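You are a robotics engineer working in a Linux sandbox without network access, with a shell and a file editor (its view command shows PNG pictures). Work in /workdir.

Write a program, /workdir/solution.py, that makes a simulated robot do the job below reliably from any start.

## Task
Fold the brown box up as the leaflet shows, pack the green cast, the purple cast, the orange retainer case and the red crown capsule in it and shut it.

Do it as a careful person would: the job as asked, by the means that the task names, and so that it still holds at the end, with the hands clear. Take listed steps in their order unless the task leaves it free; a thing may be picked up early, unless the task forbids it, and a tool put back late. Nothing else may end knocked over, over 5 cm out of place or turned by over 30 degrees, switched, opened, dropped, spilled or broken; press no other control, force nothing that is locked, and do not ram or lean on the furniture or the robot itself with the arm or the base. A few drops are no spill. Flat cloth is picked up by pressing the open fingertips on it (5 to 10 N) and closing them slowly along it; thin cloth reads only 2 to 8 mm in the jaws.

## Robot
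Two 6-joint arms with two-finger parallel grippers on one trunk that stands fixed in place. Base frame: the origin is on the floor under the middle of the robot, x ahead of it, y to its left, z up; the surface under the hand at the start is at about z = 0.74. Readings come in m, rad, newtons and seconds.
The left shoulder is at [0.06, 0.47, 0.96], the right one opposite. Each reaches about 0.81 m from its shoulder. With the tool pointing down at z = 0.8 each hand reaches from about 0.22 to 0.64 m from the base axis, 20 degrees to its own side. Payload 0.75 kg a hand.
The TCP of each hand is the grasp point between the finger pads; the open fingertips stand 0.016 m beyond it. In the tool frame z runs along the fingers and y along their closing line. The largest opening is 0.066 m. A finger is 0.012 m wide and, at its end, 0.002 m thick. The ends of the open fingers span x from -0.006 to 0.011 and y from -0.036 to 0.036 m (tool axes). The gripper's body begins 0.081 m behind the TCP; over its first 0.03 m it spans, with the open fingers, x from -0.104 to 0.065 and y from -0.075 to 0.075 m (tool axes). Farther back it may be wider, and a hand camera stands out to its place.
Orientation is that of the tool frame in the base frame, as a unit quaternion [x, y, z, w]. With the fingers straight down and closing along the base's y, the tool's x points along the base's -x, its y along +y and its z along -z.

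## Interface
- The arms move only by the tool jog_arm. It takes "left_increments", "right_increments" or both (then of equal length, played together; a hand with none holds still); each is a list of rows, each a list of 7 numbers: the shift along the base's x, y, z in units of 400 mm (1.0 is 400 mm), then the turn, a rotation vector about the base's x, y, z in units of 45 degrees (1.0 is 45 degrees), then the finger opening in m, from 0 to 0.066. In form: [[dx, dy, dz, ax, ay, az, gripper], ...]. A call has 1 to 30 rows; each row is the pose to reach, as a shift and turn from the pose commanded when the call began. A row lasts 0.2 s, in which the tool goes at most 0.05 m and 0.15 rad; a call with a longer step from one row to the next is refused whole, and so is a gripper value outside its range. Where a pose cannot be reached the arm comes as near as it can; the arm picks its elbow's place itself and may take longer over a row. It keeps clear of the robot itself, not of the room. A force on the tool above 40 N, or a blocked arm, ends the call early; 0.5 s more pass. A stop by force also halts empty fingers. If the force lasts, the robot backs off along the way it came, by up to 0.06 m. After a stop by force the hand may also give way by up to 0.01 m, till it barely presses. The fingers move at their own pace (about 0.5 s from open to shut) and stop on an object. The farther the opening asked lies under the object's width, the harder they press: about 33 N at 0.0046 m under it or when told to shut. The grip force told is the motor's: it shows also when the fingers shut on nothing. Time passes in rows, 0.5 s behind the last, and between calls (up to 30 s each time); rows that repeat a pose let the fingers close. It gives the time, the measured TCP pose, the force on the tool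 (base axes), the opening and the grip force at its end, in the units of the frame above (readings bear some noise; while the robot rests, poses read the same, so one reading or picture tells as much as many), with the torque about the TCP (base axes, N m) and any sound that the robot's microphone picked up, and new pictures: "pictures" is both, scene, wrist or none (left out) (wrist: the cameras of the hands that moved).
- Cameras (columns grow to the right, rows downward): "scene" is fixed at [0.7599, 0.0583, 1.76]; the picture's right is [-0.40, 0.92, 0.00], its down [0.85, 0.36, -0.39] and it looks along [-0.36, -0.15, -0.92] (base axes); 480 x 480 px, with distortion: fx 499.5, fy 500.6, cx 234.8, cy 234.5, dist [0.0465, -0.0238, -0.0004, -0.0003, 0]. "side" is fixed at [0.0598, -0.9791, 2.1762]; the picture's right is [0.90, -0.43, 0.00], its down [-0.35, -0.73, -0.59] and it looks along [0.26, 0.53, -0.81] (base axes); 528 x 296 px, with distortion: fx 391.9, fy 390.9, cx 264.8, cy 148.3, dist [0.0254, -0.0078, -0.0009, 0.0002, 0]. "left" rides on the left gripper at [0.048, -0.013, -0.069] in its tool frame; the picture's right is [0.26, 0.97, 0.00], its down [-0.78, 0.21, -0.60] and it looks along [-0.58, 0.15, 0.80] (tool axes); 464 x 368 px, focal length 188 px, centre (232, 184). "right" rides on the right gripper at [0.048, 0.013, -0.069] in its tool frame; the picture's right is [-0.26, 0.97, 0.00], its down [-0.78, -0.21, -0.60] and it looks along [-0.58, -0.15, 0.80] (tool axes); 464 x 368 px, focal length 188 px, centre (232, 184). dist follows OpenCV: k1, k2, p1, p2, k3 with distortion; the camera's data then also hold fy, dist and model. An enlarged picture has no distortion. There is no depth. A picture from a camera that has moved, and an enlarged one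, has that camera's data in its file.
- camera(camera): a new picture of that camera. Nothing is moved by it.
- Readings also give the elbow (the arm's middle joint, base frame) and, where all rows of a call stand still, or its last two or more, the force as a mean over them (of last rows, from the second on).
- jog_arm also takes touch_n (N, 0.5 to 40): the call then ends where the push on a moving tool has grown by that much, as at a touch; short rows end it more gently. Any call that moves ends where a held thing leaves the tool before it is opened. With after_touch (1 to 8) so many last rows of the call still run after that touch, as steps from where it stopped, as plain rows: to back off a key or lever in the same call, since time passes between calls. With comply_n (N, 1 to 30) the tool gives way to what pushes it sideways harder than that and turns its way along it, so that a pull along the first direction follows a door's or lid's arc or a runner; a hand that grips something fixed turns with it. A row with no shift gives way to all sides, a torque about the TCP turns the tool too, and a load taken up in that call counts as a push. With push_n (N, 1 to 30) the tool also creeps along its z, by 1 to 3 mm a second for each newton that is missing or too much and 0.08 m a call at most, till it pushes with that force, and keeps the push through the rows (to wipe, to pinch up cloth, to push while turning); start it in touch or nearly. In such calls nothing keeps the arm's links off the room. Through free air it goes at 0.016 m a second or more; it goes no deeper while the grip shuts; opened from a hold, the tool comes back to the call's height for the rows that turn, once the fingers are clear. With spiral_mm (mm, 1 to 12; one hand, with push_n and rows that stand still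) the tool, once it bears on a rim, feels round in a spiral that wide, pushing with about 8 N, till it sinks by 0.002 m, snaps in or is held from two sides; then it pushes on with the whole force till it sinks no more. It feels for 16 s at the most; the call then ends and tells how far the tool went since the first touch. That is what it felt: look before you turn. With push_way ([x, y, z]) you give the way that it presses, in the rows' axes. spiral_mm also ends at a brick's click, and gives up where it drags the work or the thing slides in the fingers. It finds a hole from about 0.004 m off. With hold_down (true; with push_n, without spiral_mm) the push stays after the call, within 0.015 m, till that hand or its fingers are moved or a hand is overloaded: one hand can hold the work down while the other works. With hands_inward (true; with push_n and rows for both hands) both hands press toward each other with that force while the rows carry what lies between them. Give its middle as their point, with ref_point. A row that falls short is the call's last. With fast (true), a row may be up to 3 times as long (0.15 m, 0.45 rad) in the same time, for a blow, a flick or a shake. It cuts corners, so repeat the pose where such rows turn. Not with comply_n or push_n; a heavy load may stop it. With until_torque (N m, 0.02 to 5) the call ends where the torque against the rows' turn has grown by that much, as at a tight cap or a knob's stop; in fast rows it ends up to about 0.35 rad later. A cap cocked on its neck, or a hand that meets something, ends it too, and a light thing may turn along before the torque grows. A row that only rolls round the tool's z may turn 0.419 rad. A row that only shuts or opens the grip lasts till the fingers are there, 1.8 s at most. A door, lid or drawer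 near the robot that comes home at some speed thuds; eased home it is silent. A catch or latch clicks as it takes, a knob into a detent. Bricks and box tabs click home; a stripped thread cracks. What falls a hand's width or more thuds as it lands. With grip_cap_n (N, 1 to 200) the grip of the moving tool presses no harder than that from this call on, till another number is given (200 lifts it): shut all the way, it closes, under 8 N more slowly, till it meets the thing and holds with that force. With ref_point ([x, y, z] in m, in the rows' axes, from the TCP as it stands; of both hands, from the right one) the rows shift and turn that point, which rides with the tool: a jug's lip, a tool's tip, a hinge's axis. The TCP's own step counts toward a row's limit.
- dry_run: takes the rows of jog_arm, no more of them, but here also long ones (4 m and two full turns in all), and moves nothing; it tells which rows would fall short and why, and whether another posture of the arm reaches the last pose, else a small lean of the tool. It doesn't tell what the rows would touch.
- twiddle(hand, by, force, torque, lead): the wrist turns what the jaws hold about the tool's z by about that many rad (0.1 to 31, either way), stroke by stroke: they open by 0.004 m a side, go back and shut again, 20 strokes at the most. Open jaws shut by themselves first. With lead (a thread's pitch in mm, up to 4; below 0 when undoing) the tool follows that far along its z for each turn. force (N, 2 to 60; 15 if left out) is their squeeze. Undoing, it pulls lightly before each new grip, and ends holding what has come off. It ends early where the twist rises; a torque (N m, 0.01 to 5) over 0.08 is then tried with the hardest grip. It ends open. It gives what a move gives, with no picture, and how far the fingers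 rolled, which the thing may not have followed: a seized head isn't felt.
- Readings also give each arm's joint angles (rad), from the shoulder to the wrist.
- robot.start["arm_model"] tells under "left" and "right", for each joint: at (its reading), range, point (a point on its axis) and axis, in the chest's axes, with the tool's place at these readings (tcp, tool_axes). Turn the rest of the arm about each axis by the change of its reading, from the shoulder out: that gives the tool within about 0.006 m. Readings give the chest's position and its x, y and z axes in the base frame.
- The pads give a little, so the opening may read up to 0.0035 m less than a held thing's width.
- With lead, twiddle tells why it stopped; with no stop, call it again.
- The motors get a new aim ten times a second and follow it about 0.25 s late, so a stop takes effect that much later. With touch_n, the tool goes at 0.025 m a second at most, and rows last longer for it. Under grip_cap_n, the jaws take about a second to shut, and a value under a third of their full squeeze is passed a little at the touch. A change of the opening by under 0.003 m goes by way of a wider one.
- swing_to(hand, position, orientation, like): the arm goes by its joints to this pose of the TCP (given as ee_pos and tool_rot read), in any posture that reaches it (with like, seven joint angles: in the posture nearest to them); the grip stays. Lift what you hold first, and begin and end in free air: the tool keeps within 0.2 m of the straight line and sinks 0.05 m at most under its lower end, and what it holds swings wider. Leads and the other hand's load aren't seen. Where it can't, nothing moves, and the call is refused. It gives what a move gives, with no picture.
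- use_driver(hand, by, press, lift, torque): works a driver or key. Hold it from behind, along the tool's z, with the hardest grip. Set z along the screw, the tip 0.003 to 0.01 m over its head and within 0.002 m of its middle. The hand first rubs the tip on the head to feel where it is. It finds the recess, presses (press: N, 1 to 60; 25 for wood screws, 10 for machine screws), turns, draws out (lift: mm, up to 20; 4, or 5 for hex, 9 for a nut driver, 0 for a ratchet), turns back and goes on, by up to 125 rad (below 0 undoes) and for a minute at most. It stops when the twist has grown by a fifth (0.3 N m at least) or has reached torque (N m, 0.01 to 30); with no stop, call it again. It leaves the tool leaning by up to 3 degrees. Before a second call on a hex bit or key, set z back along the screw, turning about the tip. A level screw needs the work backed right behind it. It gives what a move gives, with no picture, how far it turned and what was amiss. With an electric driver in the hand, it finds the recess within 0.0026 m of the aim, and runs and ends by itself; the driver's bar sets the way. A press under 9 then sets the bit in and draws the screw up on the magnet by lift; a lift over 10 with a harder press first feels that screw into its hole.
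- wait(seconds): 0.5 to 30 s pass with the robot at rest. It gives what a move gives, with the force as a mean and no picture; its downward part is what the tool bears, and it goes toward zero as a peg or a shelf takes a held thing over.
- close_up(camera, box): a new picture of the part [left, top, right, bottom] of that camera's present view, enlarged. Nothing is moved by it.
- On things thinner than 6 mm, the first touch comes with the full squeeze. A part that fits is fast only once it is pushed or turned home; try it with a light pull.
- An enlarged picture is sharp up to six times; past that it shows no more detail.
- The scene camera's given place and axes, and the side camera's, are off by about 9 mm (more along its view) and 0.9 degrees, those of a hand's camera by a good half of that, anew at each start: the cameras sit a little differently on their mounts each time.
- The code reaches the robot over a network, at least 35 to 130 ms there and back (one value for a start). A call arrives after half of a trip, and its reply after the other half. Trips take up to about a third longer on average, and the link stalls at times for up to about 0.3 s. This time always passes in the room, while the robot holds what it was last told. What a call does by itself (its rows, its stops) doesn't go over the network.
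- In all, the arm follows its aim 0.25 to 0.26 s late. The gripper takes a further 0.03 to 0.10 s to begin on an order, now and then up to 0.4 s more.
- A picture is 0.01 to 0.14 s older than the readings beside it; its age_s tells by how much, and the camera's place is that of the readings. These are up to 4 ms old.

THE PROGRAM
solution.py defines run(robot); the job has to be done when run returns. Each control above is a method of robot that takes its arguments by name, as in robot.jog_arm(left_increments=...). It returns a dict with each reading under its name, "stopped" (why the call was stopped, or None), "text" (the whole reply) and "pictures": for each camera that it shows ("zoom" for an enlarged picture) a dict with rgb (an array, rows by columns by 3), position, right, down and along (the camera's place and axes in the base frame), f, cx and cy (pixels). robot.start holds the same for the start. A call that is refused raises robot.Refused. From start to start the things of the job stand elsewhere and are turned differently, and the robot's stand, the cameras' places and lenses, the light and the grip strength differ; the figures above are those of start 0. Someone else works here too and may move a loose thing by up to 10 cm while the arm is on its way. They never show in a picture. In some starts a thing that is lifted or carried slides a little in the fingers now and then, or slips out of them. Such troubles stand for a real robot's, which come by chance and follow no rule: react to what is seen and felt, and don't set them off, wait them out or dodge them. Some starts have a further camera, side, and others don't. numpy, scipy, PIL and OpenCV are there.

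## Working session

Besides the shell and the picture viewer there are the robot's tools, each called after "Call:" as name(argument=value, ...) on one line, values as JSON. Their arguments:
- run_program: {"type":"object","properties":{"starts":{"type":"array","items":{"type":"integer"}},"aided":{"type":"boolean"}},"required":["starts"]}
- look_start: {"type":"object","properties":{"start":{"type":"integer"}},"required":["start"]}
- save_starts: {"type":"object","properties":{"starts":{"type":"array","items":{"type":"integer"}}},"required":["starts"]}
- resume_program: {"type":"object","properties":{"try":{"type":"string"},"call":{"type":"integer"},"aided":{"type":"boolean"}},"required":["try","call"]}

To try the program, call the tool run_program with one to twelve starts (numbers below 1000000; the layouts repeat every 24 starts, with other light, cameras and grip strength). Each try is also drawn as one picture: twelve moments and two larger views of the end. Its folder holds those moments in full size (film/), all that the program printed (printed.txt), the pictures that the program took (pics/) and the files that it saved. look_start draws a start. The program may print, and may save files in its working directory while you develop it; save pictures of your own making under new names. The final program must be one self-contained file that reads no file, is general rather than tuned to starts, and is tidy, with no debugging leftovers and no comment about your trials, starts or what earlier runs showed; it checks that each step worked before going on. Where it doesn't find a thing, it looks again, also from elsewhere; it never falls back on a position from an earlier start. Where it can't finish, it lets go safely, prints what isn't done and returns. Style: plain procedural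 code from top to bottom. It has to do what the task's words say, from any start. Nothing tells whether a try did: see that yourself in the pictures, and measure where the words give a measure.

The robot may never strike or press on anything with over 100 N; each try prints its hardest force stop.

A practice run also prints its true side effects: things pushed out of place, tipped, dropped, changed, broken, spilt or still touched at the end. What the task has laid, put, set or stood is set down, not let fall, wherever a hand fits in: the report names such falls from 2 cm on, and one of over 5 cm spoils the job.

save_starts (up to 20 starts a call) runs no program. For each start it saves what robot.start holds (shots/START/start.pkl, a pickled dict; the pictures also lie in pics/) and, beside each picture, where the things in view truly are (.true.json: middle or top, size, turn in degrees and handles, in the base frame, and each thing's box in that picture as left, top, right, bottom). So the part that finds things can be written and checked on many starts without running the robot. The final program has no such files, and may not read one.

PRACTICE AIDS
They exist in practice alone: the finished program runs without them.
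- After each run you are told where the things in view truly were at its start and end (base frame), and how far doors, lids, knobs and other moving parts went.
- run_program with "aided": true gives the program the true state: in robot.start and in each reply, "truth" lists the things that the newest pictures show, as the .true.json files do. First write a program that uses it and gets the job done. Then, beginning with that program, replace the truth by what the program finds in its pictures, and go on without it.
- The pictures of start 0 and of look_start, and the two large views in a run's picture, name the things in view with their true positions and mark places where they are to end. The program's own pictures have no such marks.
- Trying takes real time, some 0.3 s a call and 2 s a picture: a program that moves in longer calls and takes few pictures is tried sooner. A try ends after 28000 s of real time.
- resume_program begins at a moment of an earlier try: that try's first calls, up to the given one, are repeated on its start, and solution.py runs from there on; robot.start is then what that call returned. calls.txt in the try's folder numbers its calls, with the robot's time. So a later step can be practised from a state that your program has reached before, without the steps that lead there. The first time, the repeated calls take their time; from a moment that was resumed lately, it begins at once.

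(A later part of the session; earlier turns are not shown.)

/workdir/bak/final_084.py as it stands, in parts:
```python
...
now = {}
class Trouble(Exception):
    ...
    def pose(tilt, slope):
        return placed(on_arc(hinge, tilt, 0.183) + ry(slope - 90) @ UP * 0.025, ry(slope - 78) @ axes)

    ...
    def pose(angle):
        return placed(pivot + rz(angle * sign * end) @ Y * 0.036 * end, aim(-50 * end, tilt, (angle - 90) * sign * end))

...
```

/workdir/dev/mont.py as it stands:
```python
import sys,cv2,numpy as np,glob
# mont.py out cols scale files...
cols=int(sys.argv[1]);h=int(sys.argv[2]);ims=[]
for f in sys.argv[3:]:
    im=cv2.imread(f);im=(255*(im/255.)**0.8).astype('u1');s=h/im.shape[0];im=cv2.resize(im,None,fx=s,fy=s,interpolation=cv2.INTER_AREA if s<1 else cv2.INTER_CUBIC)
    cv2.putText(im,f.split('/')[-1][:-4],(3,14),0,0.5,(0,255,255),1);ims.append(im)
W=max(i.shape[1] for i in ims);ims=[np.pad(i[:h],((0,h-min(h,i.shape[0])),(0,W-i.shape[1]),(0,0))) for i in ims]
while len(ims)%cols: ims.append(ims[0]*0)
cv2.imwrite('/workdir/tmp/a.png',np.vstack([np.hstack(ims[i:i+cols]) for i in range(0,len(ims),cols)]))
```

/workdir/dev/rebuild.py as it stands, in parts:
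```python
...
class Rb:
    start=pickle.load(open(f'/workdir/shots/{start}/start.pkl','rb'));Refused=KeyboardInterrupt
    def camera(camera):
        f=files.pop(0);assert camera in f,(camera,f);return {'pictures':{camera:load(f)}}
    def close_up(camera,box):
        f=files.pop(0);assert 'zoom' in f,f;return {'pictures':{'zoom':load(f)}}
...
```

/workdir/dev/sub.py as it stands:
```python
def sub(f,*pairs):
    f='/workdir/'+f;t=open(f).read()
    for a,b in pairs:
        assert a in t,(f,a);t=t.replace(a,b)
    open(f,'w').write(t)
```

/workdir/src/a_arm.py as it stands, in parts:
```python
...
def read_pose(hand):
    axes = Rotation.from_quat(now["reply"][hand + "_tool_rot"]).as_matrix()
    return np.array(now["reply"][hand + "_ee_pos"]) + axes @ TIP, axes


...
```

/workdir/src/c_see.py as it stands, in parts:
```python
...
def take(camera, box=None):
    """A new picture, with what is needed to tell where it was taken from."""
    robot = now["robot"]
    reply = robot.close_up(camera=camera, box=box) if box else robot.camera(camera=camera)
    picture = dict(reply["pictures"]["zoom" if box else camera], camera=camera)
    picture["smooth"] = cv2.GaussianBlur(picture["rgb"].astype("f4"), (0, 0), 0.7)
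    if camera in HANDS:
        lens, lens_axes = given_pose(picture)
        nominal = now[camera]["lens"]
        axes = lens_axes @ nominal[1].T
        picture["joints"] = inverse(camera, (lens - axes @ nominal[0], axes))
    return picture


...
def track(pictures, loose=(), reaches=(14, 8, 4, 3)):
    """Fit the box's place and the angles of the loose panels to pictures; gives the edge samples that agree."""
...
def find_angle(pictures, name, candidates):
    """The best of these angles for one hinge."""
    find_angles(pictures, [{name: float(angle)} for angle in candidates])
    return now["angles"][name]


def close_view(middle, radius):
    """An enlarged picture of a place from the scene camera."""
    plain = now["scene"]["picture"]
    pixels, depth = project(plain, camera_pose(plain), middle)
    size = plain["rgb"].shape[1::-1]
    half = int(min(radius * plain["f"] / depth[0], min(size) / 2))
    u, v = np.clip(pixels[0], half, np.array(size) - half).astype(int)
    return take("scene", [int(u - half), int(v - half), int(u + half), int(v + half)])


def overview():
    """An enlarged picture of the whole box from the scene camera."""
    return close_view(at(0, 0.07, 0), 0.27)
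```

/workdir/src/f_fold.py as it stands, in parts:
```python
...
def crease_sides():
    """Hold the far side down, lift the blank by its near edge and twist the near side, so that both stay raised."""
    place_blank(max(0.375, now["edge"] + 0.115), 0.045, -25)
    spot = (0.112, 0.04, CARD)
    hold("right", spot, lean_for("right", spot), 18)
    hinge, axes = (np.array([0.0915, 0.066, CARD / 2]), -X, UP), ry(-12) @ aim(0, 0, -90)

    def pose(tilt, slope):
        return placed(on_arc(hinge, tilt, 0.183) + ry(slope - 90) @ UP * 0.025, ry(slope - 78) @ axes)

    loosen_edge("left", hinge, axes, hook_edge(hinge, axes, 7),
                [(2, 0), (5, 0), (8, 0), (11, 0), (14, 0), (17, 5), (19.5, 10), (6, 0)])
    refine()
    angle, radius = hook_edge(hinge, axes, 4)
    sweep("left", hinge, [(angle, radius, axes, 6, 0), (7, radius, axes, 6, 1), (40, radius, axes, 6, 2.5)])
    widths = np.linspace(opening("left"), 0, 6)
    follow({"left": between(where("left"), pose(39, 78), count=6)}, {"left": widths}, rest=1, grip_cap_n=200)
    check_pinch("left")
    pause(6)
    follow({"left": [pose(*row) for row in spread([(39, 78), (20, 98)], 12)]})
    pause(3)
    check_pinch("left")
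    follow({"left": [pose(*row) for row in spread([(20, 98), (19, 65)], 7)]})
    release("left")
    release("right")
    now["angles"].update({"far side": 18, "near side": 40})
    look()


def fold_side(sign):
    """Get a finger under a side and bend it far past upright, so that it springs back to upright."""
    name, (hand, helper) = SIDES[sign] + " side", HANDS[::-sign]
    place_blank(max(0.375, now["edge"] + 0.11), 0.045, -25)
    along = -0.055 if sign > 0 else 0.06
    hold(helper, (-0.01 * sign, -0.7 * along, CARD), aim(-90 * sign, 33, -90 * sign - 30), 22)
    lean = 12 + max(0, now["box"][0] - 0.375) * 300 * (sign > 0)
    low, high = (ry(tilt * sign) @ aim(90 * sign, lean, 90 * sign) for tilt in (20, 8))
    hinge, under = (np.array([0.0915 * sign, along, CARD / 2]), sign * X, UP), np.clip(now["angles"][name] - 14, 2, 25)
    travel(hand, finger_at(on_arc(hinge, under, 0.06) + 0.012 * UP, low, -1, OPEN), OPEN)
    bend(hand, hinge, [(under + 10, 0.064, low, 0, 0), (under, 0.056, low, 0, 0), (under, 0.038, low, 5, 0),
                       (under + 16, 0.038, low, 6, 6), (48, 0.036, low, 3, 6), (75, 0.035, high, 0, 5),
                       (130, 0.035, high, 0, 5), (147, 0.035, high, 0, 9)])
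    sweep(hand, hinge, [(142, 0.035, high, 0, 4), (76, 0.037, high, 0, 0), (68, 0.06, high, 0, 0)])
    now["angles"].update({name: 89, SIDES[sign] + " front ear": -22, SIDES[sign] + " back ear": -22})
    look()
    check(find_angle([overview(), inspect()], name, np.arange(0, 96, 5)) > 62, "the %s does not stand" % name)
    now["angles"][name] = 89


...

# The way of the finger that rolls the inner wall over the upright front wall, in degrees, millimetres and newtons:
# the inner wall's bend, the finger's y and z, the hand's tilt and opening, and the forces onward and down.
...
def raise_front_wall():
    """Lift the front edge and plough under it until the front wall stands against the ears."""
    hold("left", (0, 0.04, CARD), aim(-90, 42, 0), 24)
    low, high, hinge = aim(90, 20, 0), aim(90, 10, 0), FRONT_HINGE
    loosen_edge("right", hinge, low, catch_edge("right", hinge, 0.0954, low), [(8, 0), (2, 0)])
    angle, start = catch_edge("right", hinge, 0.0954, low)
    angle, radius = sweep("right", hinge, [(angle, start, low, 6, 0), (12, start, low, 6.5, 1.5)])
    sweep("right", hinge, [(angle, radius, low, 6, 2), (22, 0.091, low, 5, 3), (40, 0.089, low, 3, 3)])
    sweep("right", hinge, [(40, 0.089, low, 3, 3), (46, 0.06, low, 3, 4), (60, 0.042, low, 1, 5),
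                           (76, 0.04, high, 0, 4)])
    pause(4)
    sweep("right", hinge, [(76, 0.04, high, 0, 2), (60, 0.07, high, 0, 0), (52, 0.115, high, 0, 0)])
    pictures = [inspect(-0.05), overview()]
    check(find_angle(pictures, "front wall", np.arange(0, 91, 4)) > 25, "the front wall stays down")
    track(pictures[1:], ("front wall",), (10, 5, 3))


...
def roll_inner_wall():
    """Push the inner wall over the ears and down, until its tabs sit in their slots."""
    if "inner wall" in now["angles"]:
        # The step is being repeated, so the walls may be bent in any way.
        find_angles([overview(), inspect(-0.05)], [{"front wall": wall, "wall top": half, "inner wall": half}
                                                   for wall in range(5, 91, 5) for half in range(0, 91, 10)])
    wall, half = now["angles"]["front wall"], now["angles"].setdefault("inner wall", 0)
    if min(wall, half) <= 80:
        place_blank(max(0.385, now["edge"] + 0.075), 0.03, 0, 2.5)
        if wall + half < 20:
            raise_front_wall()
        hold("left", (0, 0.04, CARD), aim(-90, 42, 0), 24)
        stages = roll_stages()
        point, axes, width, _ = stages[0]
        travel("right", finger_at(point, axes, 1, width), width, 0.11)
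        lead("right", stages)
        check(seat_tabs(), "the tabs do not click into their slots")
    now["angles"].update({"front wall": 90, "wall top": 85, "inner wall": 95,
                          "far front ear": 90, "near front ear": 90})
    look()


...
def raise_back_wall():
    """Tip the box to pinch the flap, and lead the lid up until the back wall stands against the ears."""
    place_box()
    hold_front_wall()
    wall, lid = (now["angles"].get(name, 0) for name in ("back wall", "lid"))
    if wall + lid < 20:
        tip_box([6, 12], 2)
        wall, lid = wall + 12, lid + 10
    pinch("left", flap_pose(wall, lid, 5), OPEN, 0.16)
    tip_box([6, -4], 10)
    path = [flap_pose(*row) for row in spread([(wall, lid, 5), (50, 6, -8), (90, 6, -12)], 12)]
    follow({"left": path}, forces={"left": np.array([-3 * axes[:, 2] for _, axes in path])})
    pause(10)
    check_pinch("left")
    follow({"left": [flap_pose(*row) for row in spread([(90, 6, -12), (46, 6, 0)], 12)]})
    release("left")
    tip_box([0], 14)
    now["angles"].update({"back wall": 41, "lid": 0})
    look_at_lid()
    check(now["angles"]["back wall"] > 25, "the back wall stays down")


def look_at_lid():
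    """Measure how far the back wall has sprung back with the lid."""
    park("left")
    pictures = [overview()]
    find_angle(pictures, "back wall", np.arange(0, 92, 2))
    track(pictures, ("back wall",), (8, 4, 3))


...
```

```bash
cd /workdir; R=runs/084_start166; awk '$2>640 && $2<860 {printf "%s:%s:%s ", $1,$2,substr($4,1,3)}' $R/calls.txt; echo; ls $R/film; ls $R/pics/*.png | xargs -n1 basename | tail -32 | tr '\n' ' '; python3 dev/mont.py 4 400 $(ls $R/pics/*_zoom.png | tail -20 | head -12)
```

```text
272:640.3:jog 273:643.3:jog 274:646.3:jog 275:647.9:jog 276:649.5:jog 277:650.7:jog 278:651.5:jog 279:651.5:clo 280:653.1:jog 281:657.2:jog 282:658.8:jog 283:659.9:jog 284:661.5:jog 285:666.9:jog 286:677.5:wai 287:680.5:jog 288:683.5:jog 289:684.5:jog 290:686.9:jog 291:686.9:clo 292:691.6:jog 293:695.0:jog 294:695.0:cam 295:695.3:clo 296:696.4:swi 297:697.2:swi 298:700.6:jog 299:702.0:jog 300:703.2:jog 301:704.0:jog 302:704.0:clo 303:705.7:jog 304:709.1:jog 305:710.4:jog 306:711.6:jog 307:714.7:jog 308:717.7:jog 309:720.9:jog 310:721.0:cam 311:721.2:clo 312:722.3:swi 313:723.1:swi 314:726.5:jog 315:728.1:jog 316:729.3:jog 317:730.7:jog 318:733.6:jog 319:737.0:jog 320:737.1:cam 321:737.4:clo 322:741.1:jog 323:742.6:jog 324:743.8:jog 325:744.6:jog 326:744.6:clo 327:746.2:jog 328:749.6:jog 329:751.2:jog 330:752.4:jog 331:755.4:jog 332:758.4:jog 333:761.8:jog 334:761.8:cam 335:762.1:clo 336:763.2:swi 337:764.0:swi 338:767.6:jog 339:769.2:jog 340:770.4:jog 341:771.8:jog 342:772.6:jog 343:773.4:swi 344:774.6:jog 345:775.6:jog 346:776.4:swi 347:779.8:jog 348:779.9:cam 349:780.1:clo 350:784.0:jog 351:785.6:jog 352:786.8:jog 353:789.0:jog 354:791.9:jog 355:795.3:jog 356:795.4:cam 357:795.7:clo 358:799.4:jog 359:800.9:jog 360:802.1:jog 361:802.9:jog 362:803.0:clo 363:804.7:jog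 364:808.1:jog 365:809.6:jog 366:810.8:jog 367:813.8:jog 368:816.8:jog 369:820.2:jog 370:820.3:cam 371:820.6:clo 372:821.7:swi 373:822.5:swi 374:826.1:jog 375:827.5:jog 376:828.7:jog 377:830.1:jog 378:830.9:jog 379:831.7:swi 380:832.9:jog 381:833.9:jog 382:834.7:swi 383:838.1:jog 384:838.2:cam 385:838.5:clo 386:842.4:jog 387:844.0:jog 388:845.1:jog 389:847.1:jog 390:850.1:jog 391:853.5:jog 392:853.6:cam 393:853.9:clo 394:857.6:jog 395:859.2:jog 
00_0s.png
01_50s.png
02_95s.png
03_146s.png
04_220s.png
05_350s.png
06_518s.png
07_678s.png
08_762s.png
09_820s.png
10_895s.png
11_978s.png
343_zoom.png 351_scene.png 352_zoom.png 361_scene.png 362_zoom.png 367_zoom.png 375_scene.png 376_zoom.png 389_scene.png 390_zoom.png 397_scene.png 398_zoom.png 403_zoom.png 411_scene.png 412_zoom.png 425_scene.png 426_zoom.png 433_scene.png 434_zoom.png 439_zoom.png 447_scene.png 448_zoom.png 457_scene.png 458_zoom.png 463_zoom.png 471_scene.png 472_zoom.png 485_scene.png 486_zoom.png 493_scene.png 494_zoom.png 499_zoom.png 
```

View /workdir/tmp/a.png

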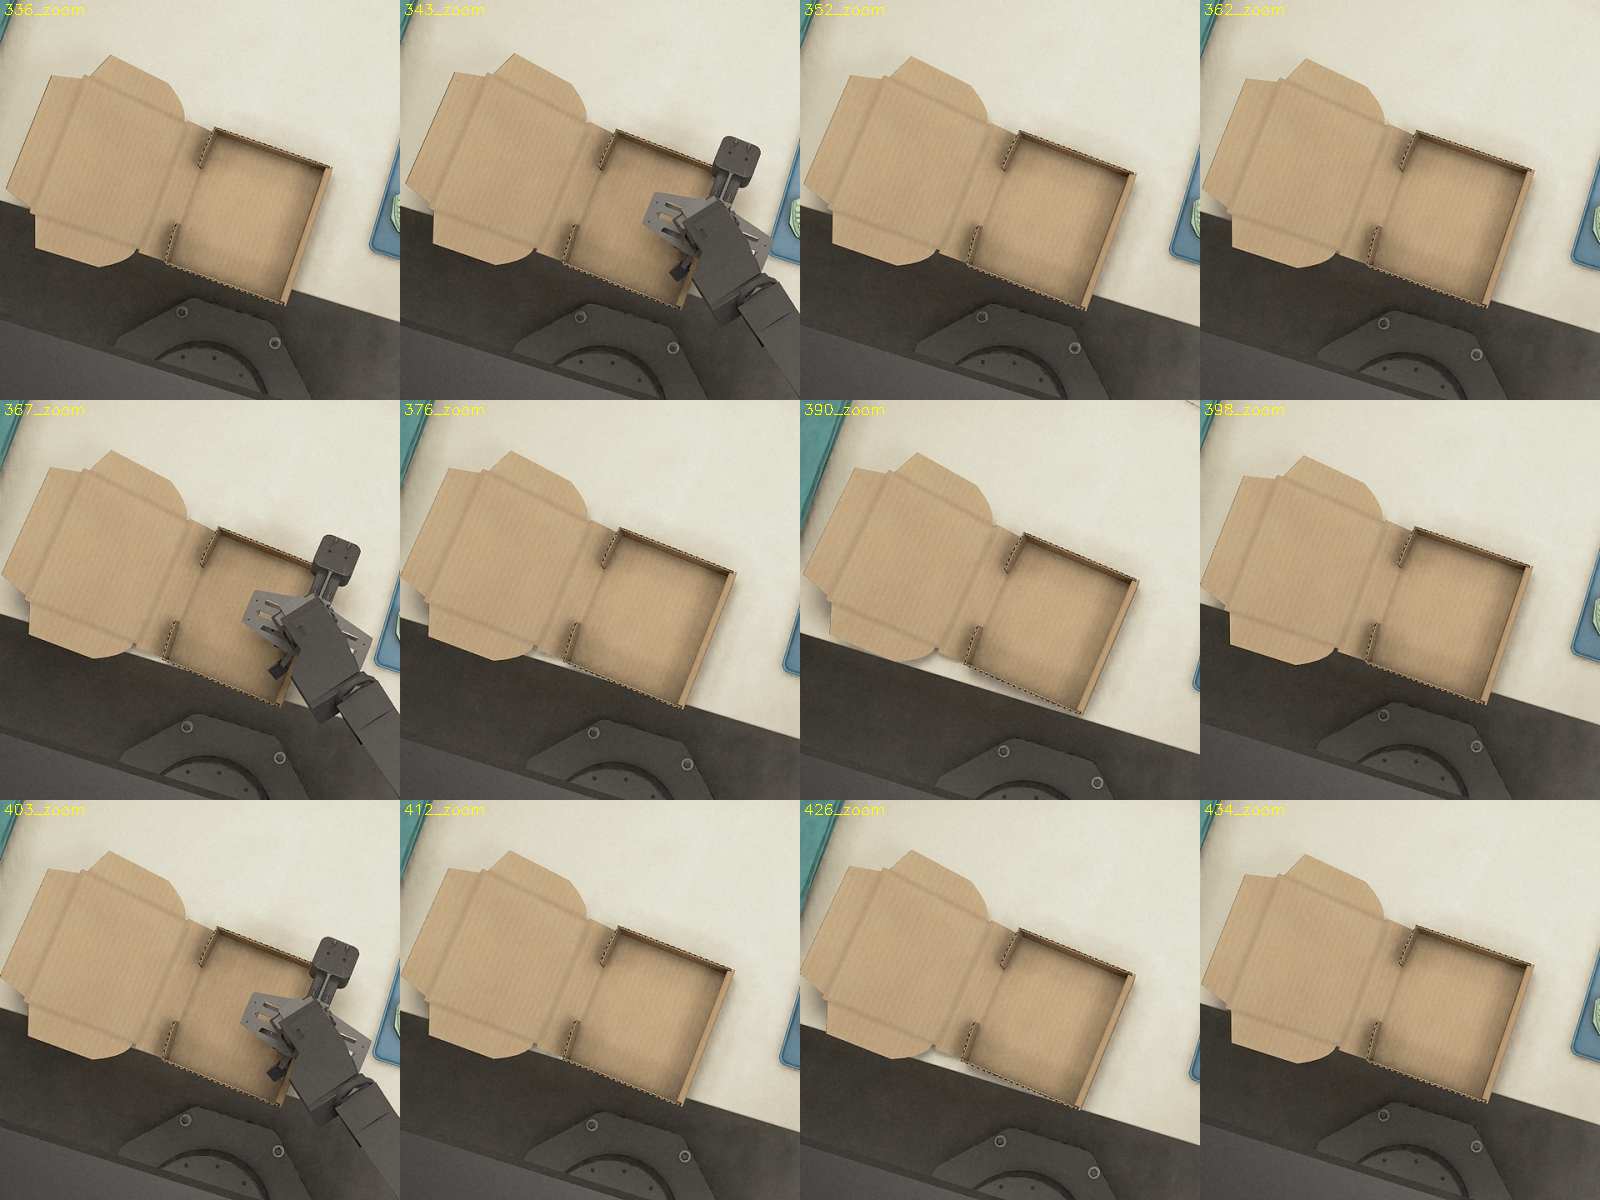

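```bash
cd /workdir && R=runs/084_start166; ls $R/pics/*_zoom.png | xargs -n1 basename | tail -28 | head -10 | tr '\n' ' '; python3 dev/mont.py 3 520 $R/film/07_678s.png $(ls $R/pics/*_zoom.png | tail -24 | head -5); sed -n '/^def match_box/,/^def /p;/^def find_edges/,/^def edge_errors/p' src/c_see.py
```

```text
245_zoom.png 265_zoom.png 278_zoom.png 286_zoom.png 291_zoom.png 305_zoom.png 319_zoom.png 332_zoom.png 336_zoom.png 343_zoom.png def find_edges(picture, pose, poses, reach):
    """Look across the expected outline, reach pixels either way, for the step from card to table."""
    numbers, pixels, across = outline(picture, pose, poses)
    if not len(numbers):
        return numbers, pixels, across
    steps, k = np.arange(-reach - 4, reach + 4.01, 0.5), 8
    line, along = pixels[:, None] + across[:, None] * steps[:, None], across[:, None, ::-1] * [1, -1]
    profile = sum(colours_at(picture, line + shift * along) for shift in (-1, 0, 1)) / 3
    red, blue, bright = redness(profile), profile[..., 2], profile[..., 0]
    valid = (bright[:, :-2 * k] > 45) & (bright[:, 2 * k:] > 70) & (red[:, :-2 * k] - red[:, 2 * k:] > 0.12)
    rise = blue[:, k + 1:1 - k] - blue[:, k - 1:-k - 1]
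    best = np.where(valid, rise, 0).argmax(1)
    rows = np.arange(len(best))
    good = valid[rows, best] & (rise[rows, best] > 4) & (best > 0) & (best < rise.shape[1] - 1)
    best = np.clip(best, 1, rise.shape[1] - 2)
    a, b, c = (rise[rows, best + i] for i in (-1, 0, 1))
    shift = steps[k:-k][best] + 0.5 * np.clip(0.5 * (a - c) / (a - 2 * b + c - 1e-6), -1, 1)
    return numbers[good], (pixels + across * shift[:, None])[good], across[good]


def edge_errors(picture, pose, points, edges):
def match_box(picture, guess, span):
    """Search the table for the box's outline, turned by up to span degrees from a guess; gives match and place."""
    cell, eye = 0.004, camera_pose(picture)[0]
    xs, ys = np.arange(-0.05, 0.9, cell), np.arange(-0.6, 0.65, cell)
    colours = from_above(picture, xs, ys, TABLE)
    bright = colours[..., 0] > 0.3 * np.percentile(colours[..., 0], 97)
    table = np.median(redness(colours)[colours[..., 2] > np.percentile(colours[..., 2], 93)])
    brown = (np.clip((redness(colours) - table - 0.15) / 0.15, 0, 1) * bright).astype("f4")
    best, half = (-1, None), 90
    for yaw in guess[2] + np.radians(np.arange(-span, span + 1, 3.0)):
        shadow = np.zeros((2 * half + 1, 2 * half + 1), "f4")
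        for name, (origin, axes) in panel_poses((*guess[:2], yaw)).items():
            corners = PANELS[name]["corners"] @ axes[:, :2].T + origin
            corners += (corners - eye) * (corners[:, 2:] - TABLE) / (eye[2] - corners[:, 2:])
            corners = (corners[:, :2] - guess[:2]) / cell + half
            cv2.fillPoly(shadow, [np.round(corners[:, ::-1] * 16).astype("i4")], 1, shift=4)
        weights = 2 * shadow - cv2.dilate(shadow, np.ones((11, 11)))
        score = cv2.filter2D(brown, -1, weights / shadow.sum(), borderType=cv2.BORDER_CONSTANT)
        i, j = np.unravel_index(score.argmax(), score.shape)
        if score[i, j] > best[0]:
            best = (score[i, j], np.array([xs[i], ys[j], yaw]))
    return best


def fingertip_views(hand, plain):
```

View /workdir/tmp/a.png

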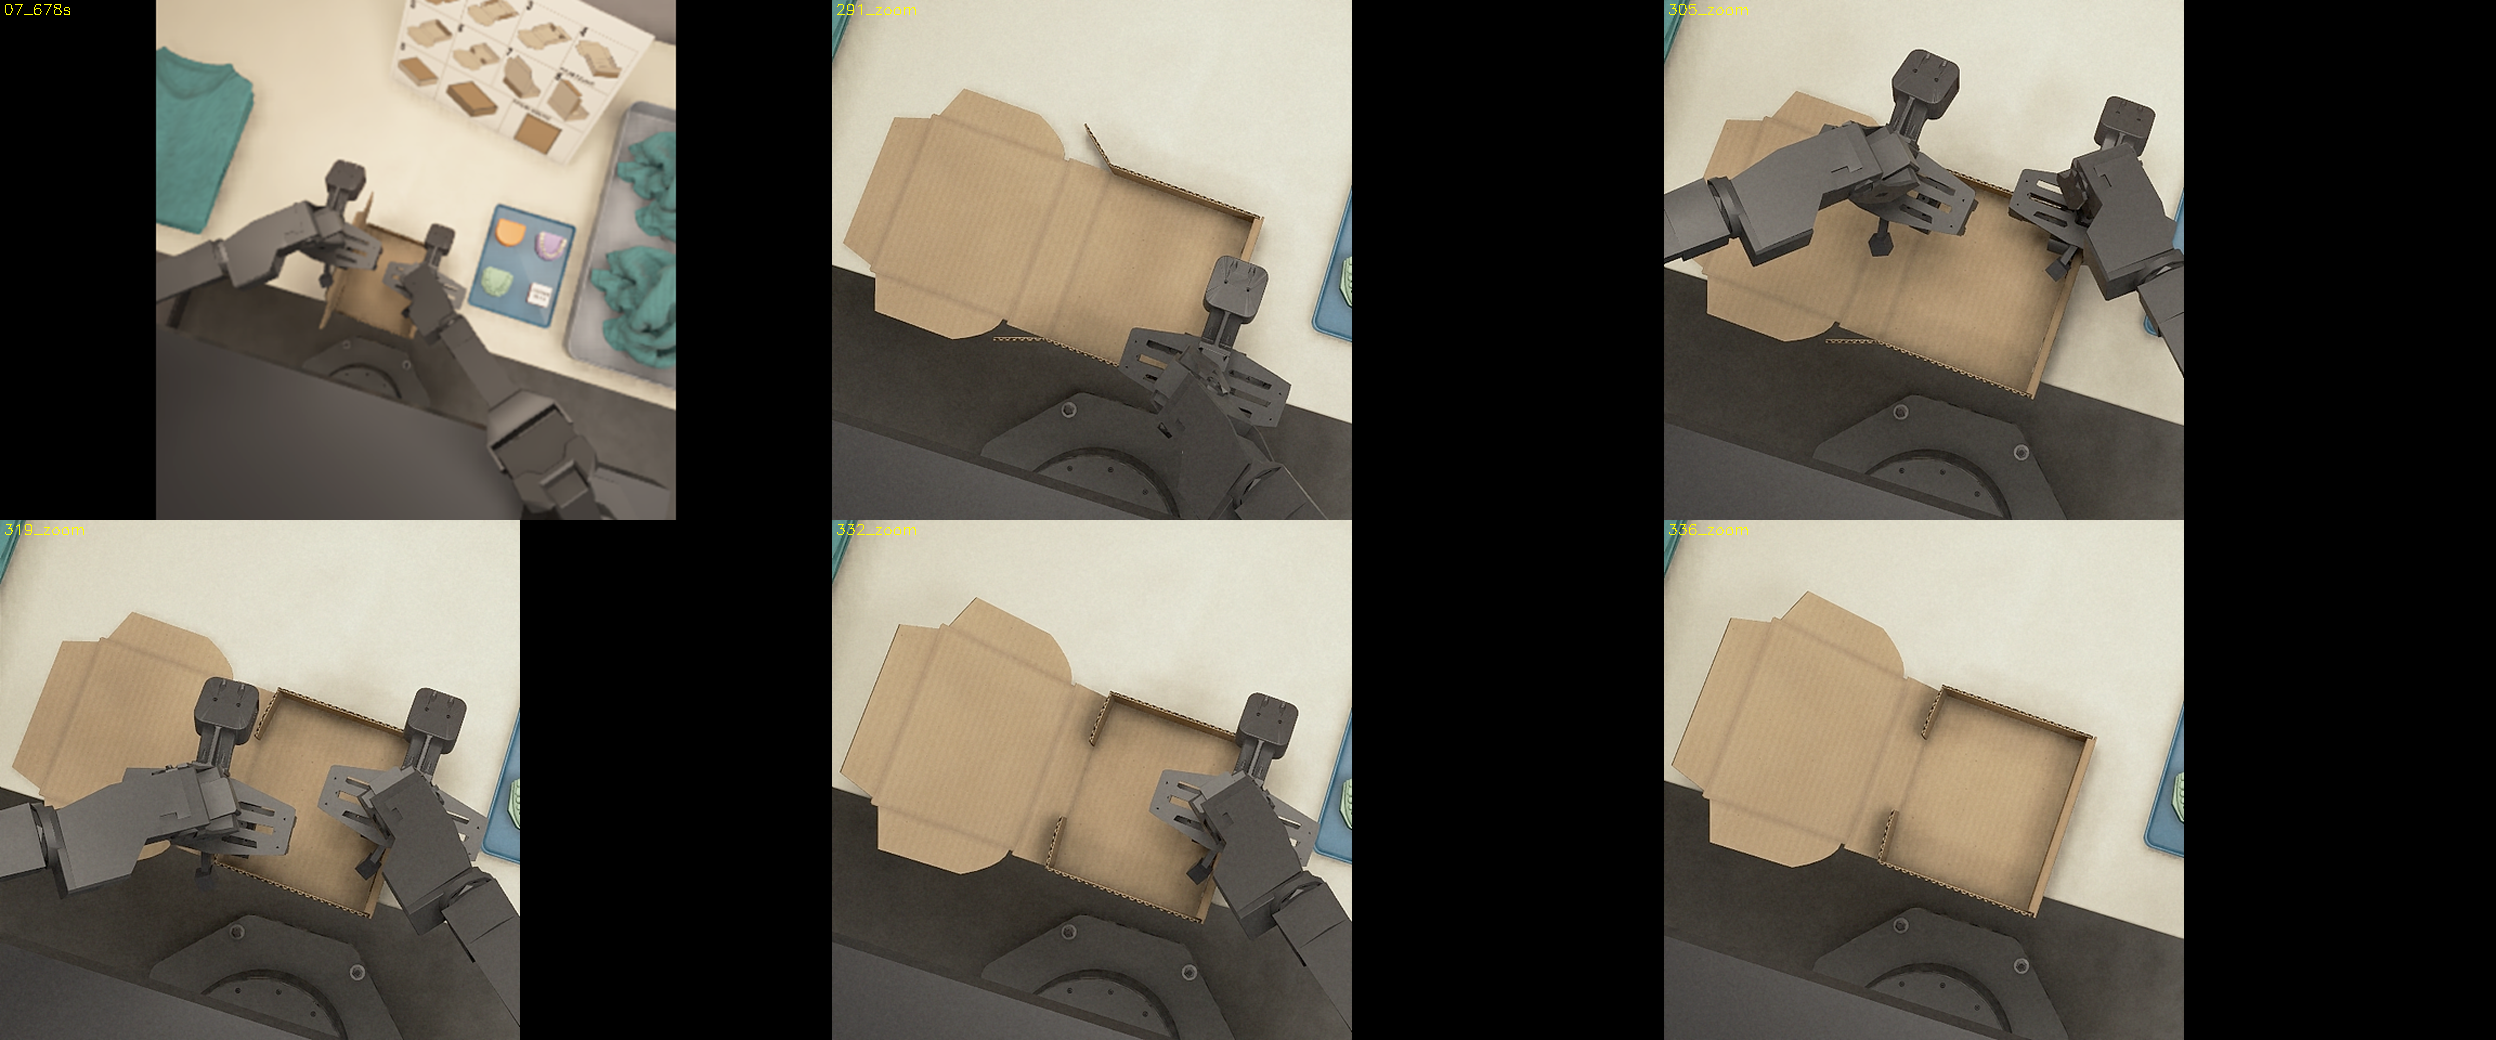

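Call:
save_starts(starts=[166])

```text
shots/166: start.pkl, pics/000_scene.true.json, pics/000_right.true.json, pics/000_left.true.json, pics/000_side.true.json
```

```bash
cd /workdir && R=runs/084_start166; python3 dev/rebuild.py $R 166 279 && cat > tmp/o2.py <<'E'
import pickle,json,numpy as np,cv2,glob,sys
np.set_printoptions(suppress=True,precision=4,linewidth=200)
R='runs/084_start166'
G={};exec(open('bak/final_084.py').read(),G);now=G['now']
now.update(pickle.load(open(R+'/state_279.pkl','rb')))
def load(n):
    d=json.load(open(f'{R}/pics/{n}.json'));d['rgb']=cv2.imread(f'{R}/pics/{n}.png')[...,::-1].copy();d['camera']='scene';d['smooth']=cv2.GaussianBlur(d['rgb'].astype('f4'),(0,0),0.7);return d
A=now['angles']
for k in ('back wall','lid','flap','far wing','near wing'): A.pop(k)
A.update({'far back ear':-22,'near back ear':-22})
now['box']=np.array([0.385,-0.025,np.radians(-3)])
print(sum(G['track']([load('286_zoom')],(),(18,10,5,3)).values()),now['box'])
print(sum(G['track']([load('291_zoom')],(),(10,5,3)).values()),now['box'])
A.update({'far back ear':84})
print(sum(G['track']([load('305_zoom')],(),(10,5,3)).values()),now['box'])
A.update({'near back ear':84})
print(sum(G['track']([load('319_zoom')],(),(10,5,3)).values()),now['box'])
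p=load('332_zoom');pose=G['camera_pose'](p);print('eye',pose[0])
def scores(p,reach=4):
    out=[]
    for a in range(0,62,2):
        P=G['panel_poses'](angles={'back wall':a});e=G['find_edges'](p,pose,P,reach)
        out.append(int(np.exp(-(G['edge_errors'](p,pose,G['edge_points'](P),e)/3)**2).sum()))
    return out
print(list(range(0,62,2)));print(scores(p))
b=now['box'].copy()
for a in (5,15,25,35,41,50):
    now['box']=b.copy();A['back wall']=a;r=G['track']([p],('back wall',),(14,8,4,3));print(a,'->',round(A['back wall'],1),now['box'],sum(r.values()))
E
python3 tmp/o2.py
```

```text
box [ 0.43658189  0.02447328 -0.09674125] edge 0.30600000000000016 {'left': array([ 0.5, -0.1,  0. , -1.7,  0.8,  1.8]), 'right': array([-0.5, -0. , -0. ,  0.9,  1.2,  2.2])}
t 651.5
192 [ 0.3856 -0.026  -0.0486]
167 [ 0.3861 -0.0249 -0.0532]
102 [ 0.3881 -0.0258 -0.0432]
138 [ 0.3856 -0.0259 -0.0505]
eye [ 0.3173 -0.1051  1.7553]
[0, 2, 4, 6, 8, 10, 12, 14, 16, 18, 20, 22, 24, 26, 28, 30, 32, 34, 36, 38, 40, 42, 44, 46, 48, 50, 52, 54, 56, 58, 60]
[46, 59, 37, 25, 23, 27, 26, 26, 27, 29, 32, 33, 41, 42, 46, 49, 50, 46, 39, 31, 38, 58, 34, 21, 18, 21, 18, 17, 17, 16, 14]
5 -> 8.5 [ 0.3828 -0.0317 -0.1004] 66
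15 -> 41.0 [ 0.3819 -0.027  -0.0442] 136
25 -> 41.0 [ 0.3819 -0.027  -0.0442] 136
35 -> 41.0 [ 0.3819 -0.027  -0.0442] 136
41 -> 41.0 [ 0.3819 -0.027  -0.0442] 136
50 -> 41.0 [ 0.3819 -0.027  -0.0442] 136
```

```bash
cd /workdir && grep -n '"back wall" in\|get("back wall\|find_angle(' src/*.py; PYTHONPATH=dev python3 - <<'E'
from sub import sub
sub('src/c_see.py',
('''def close_view(middle, radius):''','''def fit_angle(pictures, name, guesses):
    """Fit the box's place and one hinge from several guesses, and keep the fit that most edge samples agree with."""
    place, fits = now["box"], []
    for guess in guesses:
        now["box"], now["angles"][name] = place, guess
        fits.append((sum(track(pictures, (name,)).values()), now["box"], now["angles"][name]))
    _, now["box"], now["angles"][name] = max(fits, key=lambda fit: fit[0])


def close_view(middle, radius):'''))
sub('src/f_fold.py',
('''    pictures = [overview()]
    find_angle(pictures, "back wall", np.arange(0, 92, 2))
    track(pictures, ("back wall",), (8, 4, 3))
''','''    fit_angle([overview()], "back wall", [now["angles"]["back wall"], *range(0, 91, 9)])
'''),
('''    wall, lid = (now["angles"].get(name, 0) for name in ("back wall", "lid"))
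    if wall + lid < 20:''','''    if "back wall" in now["angles"]:
        # The step is being repeated, so the wall may be partly up.
        look_at_lid()
    wall, lid = (now["angles"].setdefault(name, 0) for name in ("back wall", "lid"))
    if wall + lid < 20:'''))
E
awk 'length>120' src/*.py; cat src/*.py > tmp/new.py; ls shots | tr '\n' ' '; nproc
cat > dev/relid.py <<'E'
# python3 dev/relid.py RUNDIR START: old and new measurement of the back wall on a try's recorded pictures
import sys,pickle,json,glob,time,numpy as np,cv2
from scipy.spatial.transform import Rotation
run,start=sys.argv[1:3]
G={};exec(open('tmp/new.py').read(),G);now=G['now']
allf=sorted(f for f in glob.glob(run+'/pics/*.png') if '/000_' not in f);files=list(allf)
def load(f):
    d=json.load(open(f[:-3]+'json'));d['rgb']=cv2.imread(f)[...,::-1].copy();return d
class Rb:
    start=pickle.load(open(f'/workdir/shots/{start}/start.pkl','rb'));Refused=KeyboardInterrupt
    def camera(camera):
        f=files.pop(0);assert camera in f,(camera,f);return {'pictures':{camera:load(f)}}
    def close_up(camera,box):
        f=files.pop(0);assert 'zoom' in f,f;return {'pictures':{'zoom':load(f)}}
G['begin'](Rb);now['reply']=dict(Rb.start)
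def put(h,pose,**k):
    now['reply'][h+'_tool_rot']=Rotation.from_matrix(pose[1]).as_quat();now['reply'][h+'_ee_pos']=pose[0]-pose[1]@G['TIP'];now[h]['sure']=True
def f(paths,*a,**o):
    for h,p in paths.items(): put(h,p[-1])
    return True
G['follow']=f;G['swing']=put
G['survey']()
calls=[(float(l.split()[1]),l.split()[3]) for l in open(run+'/calls.txt')]
pic={};k=0
for i,(t,n) in enumerate(calls):
    if n in('camera','close_up'): pic[i]=allf[k];k+=1
waits=[(i,int(t-calls[i-1][0]-0.4)) for i,(t,n) in enumerate(calls) if n=='wait' and t-calls[i-1][0]>5]
w13=[i for i,d in waits if d==13];ear1,ear2=w13[-2:];later=[i for i,d in waits if i>ear2]
def P(i):
    d=load(pic[i]);d['camera']='scene';d['smooth']=cv2.GaussianBlur(d['rgb'].astype('f4'),(0,0),0.7);return d
def after(i): return min(j for j in pic if j>i and 'zoom' in pic[j])
A=now['angles'];A.update({'far side':89,'near side':89,'front wall':90,'wall top':85,'inner wall':95,'far front ear':90,'near front ear':90,'far back ear':-22,'near back ear':-22})
now['box']=np.array([0.385,-0.025,np.radians(-3)])
s=max(j for j in pic if j<ear1 and 'scene' in pic[j])
sc,pl=G['match_box'](P(s),now['box'],45);now['box']=pl
G['track']([P(after(s))],(),(18,10,5,3))
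for i,u in ((after(s),{}),(ear1,{'far back ear':84}),(ear2,{'near back ear':84})):
    A.update(u);b=now['box'].copy();n=sum(G['track']([P(after(i))],(),(10,5,3)).values())
    if n<40 or (np.abs(now['box']-b)>[.012,.012,.08]).any(): now['box']=b
out=[]
for i,u in zip(later,({'back wall':41,'lid':0},{'far wing':87,'lid':-3},{'near wing':87},{'back wall':41,'lid':-2,'flap':56})):
    A.update(u);p=[P(after(i))];b=now['box'].copy();a=A['back wall']
    G['find_angle'](p,'back wall',np.arange(0,92,2));n0=sum(G['track'](p,('back wall',),(8,4,3)).values());a0,b0=A['back wall'],now['box'].copy()
    now['box']=b;A['back wall']=a;t=time.process_time();log=[];_t=G['track']
    def tr(*a,**k):
        r=_t(*a,**k);log.append((sum(r.values()),A['back wall']));return r
    G['track']=tr;G['fit_angle'](p,'back wall',[a,*range(0,91,9)]);G['track']=_t
    rival=max([n for n,x in log if abs(x-A['back wall'])>6],default=0)
    out.append('%4.1f/%4.1f d%.0f n%d/%d r%d'%(a0,A['back wall'],1000*np.abs(b0-now['box'])[:2].max(),n0,max(log)[0],rival))
print(start,' | '.join(out),'%.1fs'%(time.process_time()-t))
E
```

```text
src/c_see.py:226:def find_angle(pictures, name, candidates):
src/f_fold.py:57:    check(find_angle([overview(), inspect()], name, np.arange(0, 96, 5)) > 62, "the %s does not stand" % name)
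src/f_fold.py:109:    check(find_angle(pictures, "front wall", np.arange(0, 91, 4)) > 25, "the front wall stays down")
src/f_fold.py:191:    find_angle(pictures, "back wall", np.arange(0, 92, 2))
src/h_shut.py:85:        find_angle(pictures, "lid", np.arange(-5, 66, 4))
src/h_shut.py:109:    check(flush and find_angle(pictures, "lid", np.arange(60, 96, 3)) > 82, "the lid is not level")
0 1 10 105 107 11 118 12 125 129 13 136 139 14 142 147 15 16 166 17 18 19 2 20 21 22 23 3 4 5 6 7 8 9 2
```

Call:
save_starts(starts=[148,149,150,151,152,153,154,155,156,157,158,159,160,161,162,163,164,165,167,168])

```text
shots/148: start.pkl, pics/000_scene.true.json, pics/000_right.true.json, pics/000_left.true.json, pics/000_side.true.json
shots/149: start.pkl, pics/000_scene.true.json, pics/000_right.true.json, pics/000_left.true.json, pics/000_side.true.json
shots/150: start.pkl, pics/000_scene.true.json, pics/000_right.true.json, pics/000_left.true.json, pics/000_side.true.json
shots/151: start.pkl, pics/000_scene.true.json, pics/000_right.true.json, pics/000_left.true.json, pics/000_side.true.json
shots/152: start.pkl, pics/000_scene.true.json, pics/000_right.true.json, pics/000_left.true.json, pics/000_side.true.json
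shots/153: start.pkl, pics/000_scene.true.json, pics/000_right.true.json, pics/000_left.true.json, pics/000_side.true.json
shots/154: start.pkl, pics/000_scene.true.json, pics/000_right.true.json, pics/000_left.true.json, pics/000_side.true.json
shots/155: start.pkl, pics/000_scene.true.json, pics/000_right.true.json, pics/000_left.true.json, pics/000_side.true.json
shots/156: start.pkl, pics/000_scene.true.json, pics/000_right.true.json, pics/000_left.true.json, pics/000_side.true.json
shots/157: start.pkl, pics/000_scene.true.json, pics/000_right.true.json, pics/000_left.true.json, pics/000_side.true.json
shots/158: start.pkl, pics/000_scene.true.json, pics/000_right.true.json, pics/000_left.true.json, pics/000_side.true.json
shots/159: start.pkl, pics/000_scene.true.json, pics/000_right.true.json, pics/000_left.true.json, pics/000_side.true.json
shots/160: start.pkl, pics/000_scene.true.json, pics/000_right.true.json, pics/000_left.true.json, pics/000_side.true.json
shots/161: start.pkl, pics/000_scene.true.json, pics/000_right.true.json, pics/000_left.true.json, pics/000_side.true.json
shots/162: start.pkl, pics/000_scene.true.json, pics/000_right.true.json, pics/000_left.true.json, pics/000_side.true.json
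shots/163: start.pkl, pics/000_scene.true.json, pics/000_right.true.json, pics/000_left.true.json, pics/000_side.true.json
shots/164: start.pkl, pics/000_scene.true.json, pics/000_right.true.json, pics/000_left.true.json, pics/000_side.true.json
shots/165: start.pkl, pics/000_scene.true.json, pics/000_right.true.json, pics/000_left.true.json, pics/000_side.true.json
shots/167: start.pkl, pics/000_scene.true.json, pics/000_right.true.json, pics/000_left.true.json, pics/000_side.true.json
shots/168: start.pkl, pics/000_scene.true.json, pics/000_right.true.json, pics/000_left.true.json, pics/000_side.true.json
```

```bash
cd /workdir && export OMP_NUM_THREADS=1 OPENBLAS_NUM_THREADS=1; (for s in $(seq 148 159); do echo runs/079_start$s $s; done; for s in 136 $(seq 160 168); do echo runs/084_start$s $s; done; echo runs/080_start129 129; echo runs/080_start139 139) | xargs -P2 -L1 sh -c 'python3 dev/relid.py $0 $1 2>&1 | tail -1' | sort
```

```text
129 41.5/41.5 d0 n231/231 r115 | 40.8/40.8 d0 n225/226 r121 | 37.7/37.7 d0 n247/249 r105 | 39.9/39.9 d0 n284/284 r137 1.9s
136 40.0/40.0 d0 n159/159 r81 | 40.1/40.1 d0 n159/159 r81 | 40.2/40.2 d0 n182/182 r66 | 42.6/42.6 d0 n210/210 r80 2.4s
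139 42.9/42.9 d0 n226/226 r141 | 42.7/42.7 d0 n221/222 r139 | 39.5/39.5 d0 n236/237 r110 | 42.9/42.9 d0 n285/287 r181 1.8s
148 41.7/41.7 d0 n225/225 r136 | 40.1/40.1 d0 n225/228 r108 | 39.8/39.8 d0 n229/229 r166 | 42.6/42.6 d0 n280/280 r173 1.9s
149 41.5/41.5 d0 n249/249 r112 | 41.2/41.2 d0 n251/251 r141 | 41.4/41.4 d0 n249/250 r140 | 43.2/43.2 d0 n274/274 r150 2.3s
150 41.0/41.0 d0 n211/213 r114 | 40.2/40.2 d0 n218/219 r117 | 37.4/37.4 d0 n230/234 r147 | 39.9/39.9 d0 n284/284 r207 2.7s
151 40.7/40.7 d0 n232/233 r134 | 41.2/41.2 d0 n236/238 r112 | 39.9/39.9 d0 n243/243 r113 | 43.5/43.5 d0 n284/284 r171 2.1s
152 41.7/41.7 d0 n235/236 r146 | 41.3/41.3 d0 n239/239 r147 | 39.2/39.2 d0 n255/255 r128 | 42.2/45.9 d8 n289/243 r134 2.0s
153 41.4/41.3 d0 n237/237 r118 | 41.0/41.0 d0 n242/242 r125 | 39.8/39.8 d0 n230/230 r127 | 42.6/46.3 d8 n257/209 r144 2.2s
154 43.5/43.5 d0 n239/241 r131 | 41.2/41.2 d0 n234/235 r135 | 36.4/36.4 d0 n266/266 r263 | 38.7/38.7 d0 n293/293 r153 1.9s
155 41.8/41.8 d0 n232/237 r116 | 40.0/40.0 d0 n245/247 r136 | 36.6/36.6 d0 n256/256 r163 | 38.9/38.9 d0 n294/294 r165 2.1s
156 39.3/39.3 d0 n234/235 r149 | 39.9/39.9 d0 n218/218 r87 | 39.1/39.1 d0 n234/234 r151 | 42.6/42.6 d0 n274/274 r174 3.1s
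157 41.3/41.3 d0 n230/230 r127 | 40.7/40.7 d0 n228/229 r139 | 40.8/40.8 d0 n220/221 r126 | 43.5/43.5 d0 n280/281 r135 2.2s
158 40.7/40.7 d0 n223/224 r117 | 40.8/40.8 d0 n213/219 r117 | 39.2/39.3 d0 n219/220 r119 | 42.3/45.9 d9 n276/235 r141 3.3s
159 42.1/41.9 d0 n166/168 r83 | 41.7/41.7 d0 n166/167 r84 | 39.7/39.7 d0 n153/153 r78 | 41.6/41.6 d0 n212/216 r116 2.9s
160 40.9/40.9 d0 n139/139 r45 | 40.7/40.7 d0 n141/141 r52 | 40.7/40.7 d0 n142/142 r53 | 43.2/43.2 d0 n196/196 r128 2.5s
161 39.6/42.1 d0 n173/189 r126 | 42.0/39.7 d0 n252/253 r171 | 36.3/36.3 d0 n216/233 r232 | 37.2/37.2 d0 n292/294 r197 2.1s
162 40.5/40.5 d0 n243/243 r150 | 39.9/39.9 d0 n238/239 r127 | 39.8/39.8 d0 n263/264 r176 | 43.1/43.1 d0 n278/278 r181 2.4s
163 41.6/41.6 d0 n200/202 r202 | 41.2/41.2 d0 n206/208 r123 | 40.6/40.6 d0 n226/227 r117 | 43.9/43.9 d0 n283/284 r151 2.7s
164 43.8/43.8 d0 n248/247 r121 | 43.3/43.3 d0 n246/246 r104 | 36.8/36.8 d0 n281/282 r117 | 38.8/42.2 d8 n303/226 r136 2.0s
165 40.5/40.4 d0 n254/256 r148 | 40.6/40.6 d0 n248/248 r149 | 34.2/34.1 d0 n258/259 r157 | 35.7/40.1 d9 n283/227 r140 2.0s
166  3.0/41.0 d1 n84/136 r65 2.0s
167 40.5/40.5 d0 n237/237 r129 | 40.0/40.0 d0 n236/236 r106 | 40.2/40.2 d0 n263/264 r115 | 42.8/42.8 d0 n290/290 r173 2.0s
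168 44.1/44.1 d0 n216/217 r128 | 39.6/39.6 d0 n226/228 r134 | 35.5/35.5 d0 n236/238 r145 | 39.0/39.0 d0 n272/276 r169 2.0s
```

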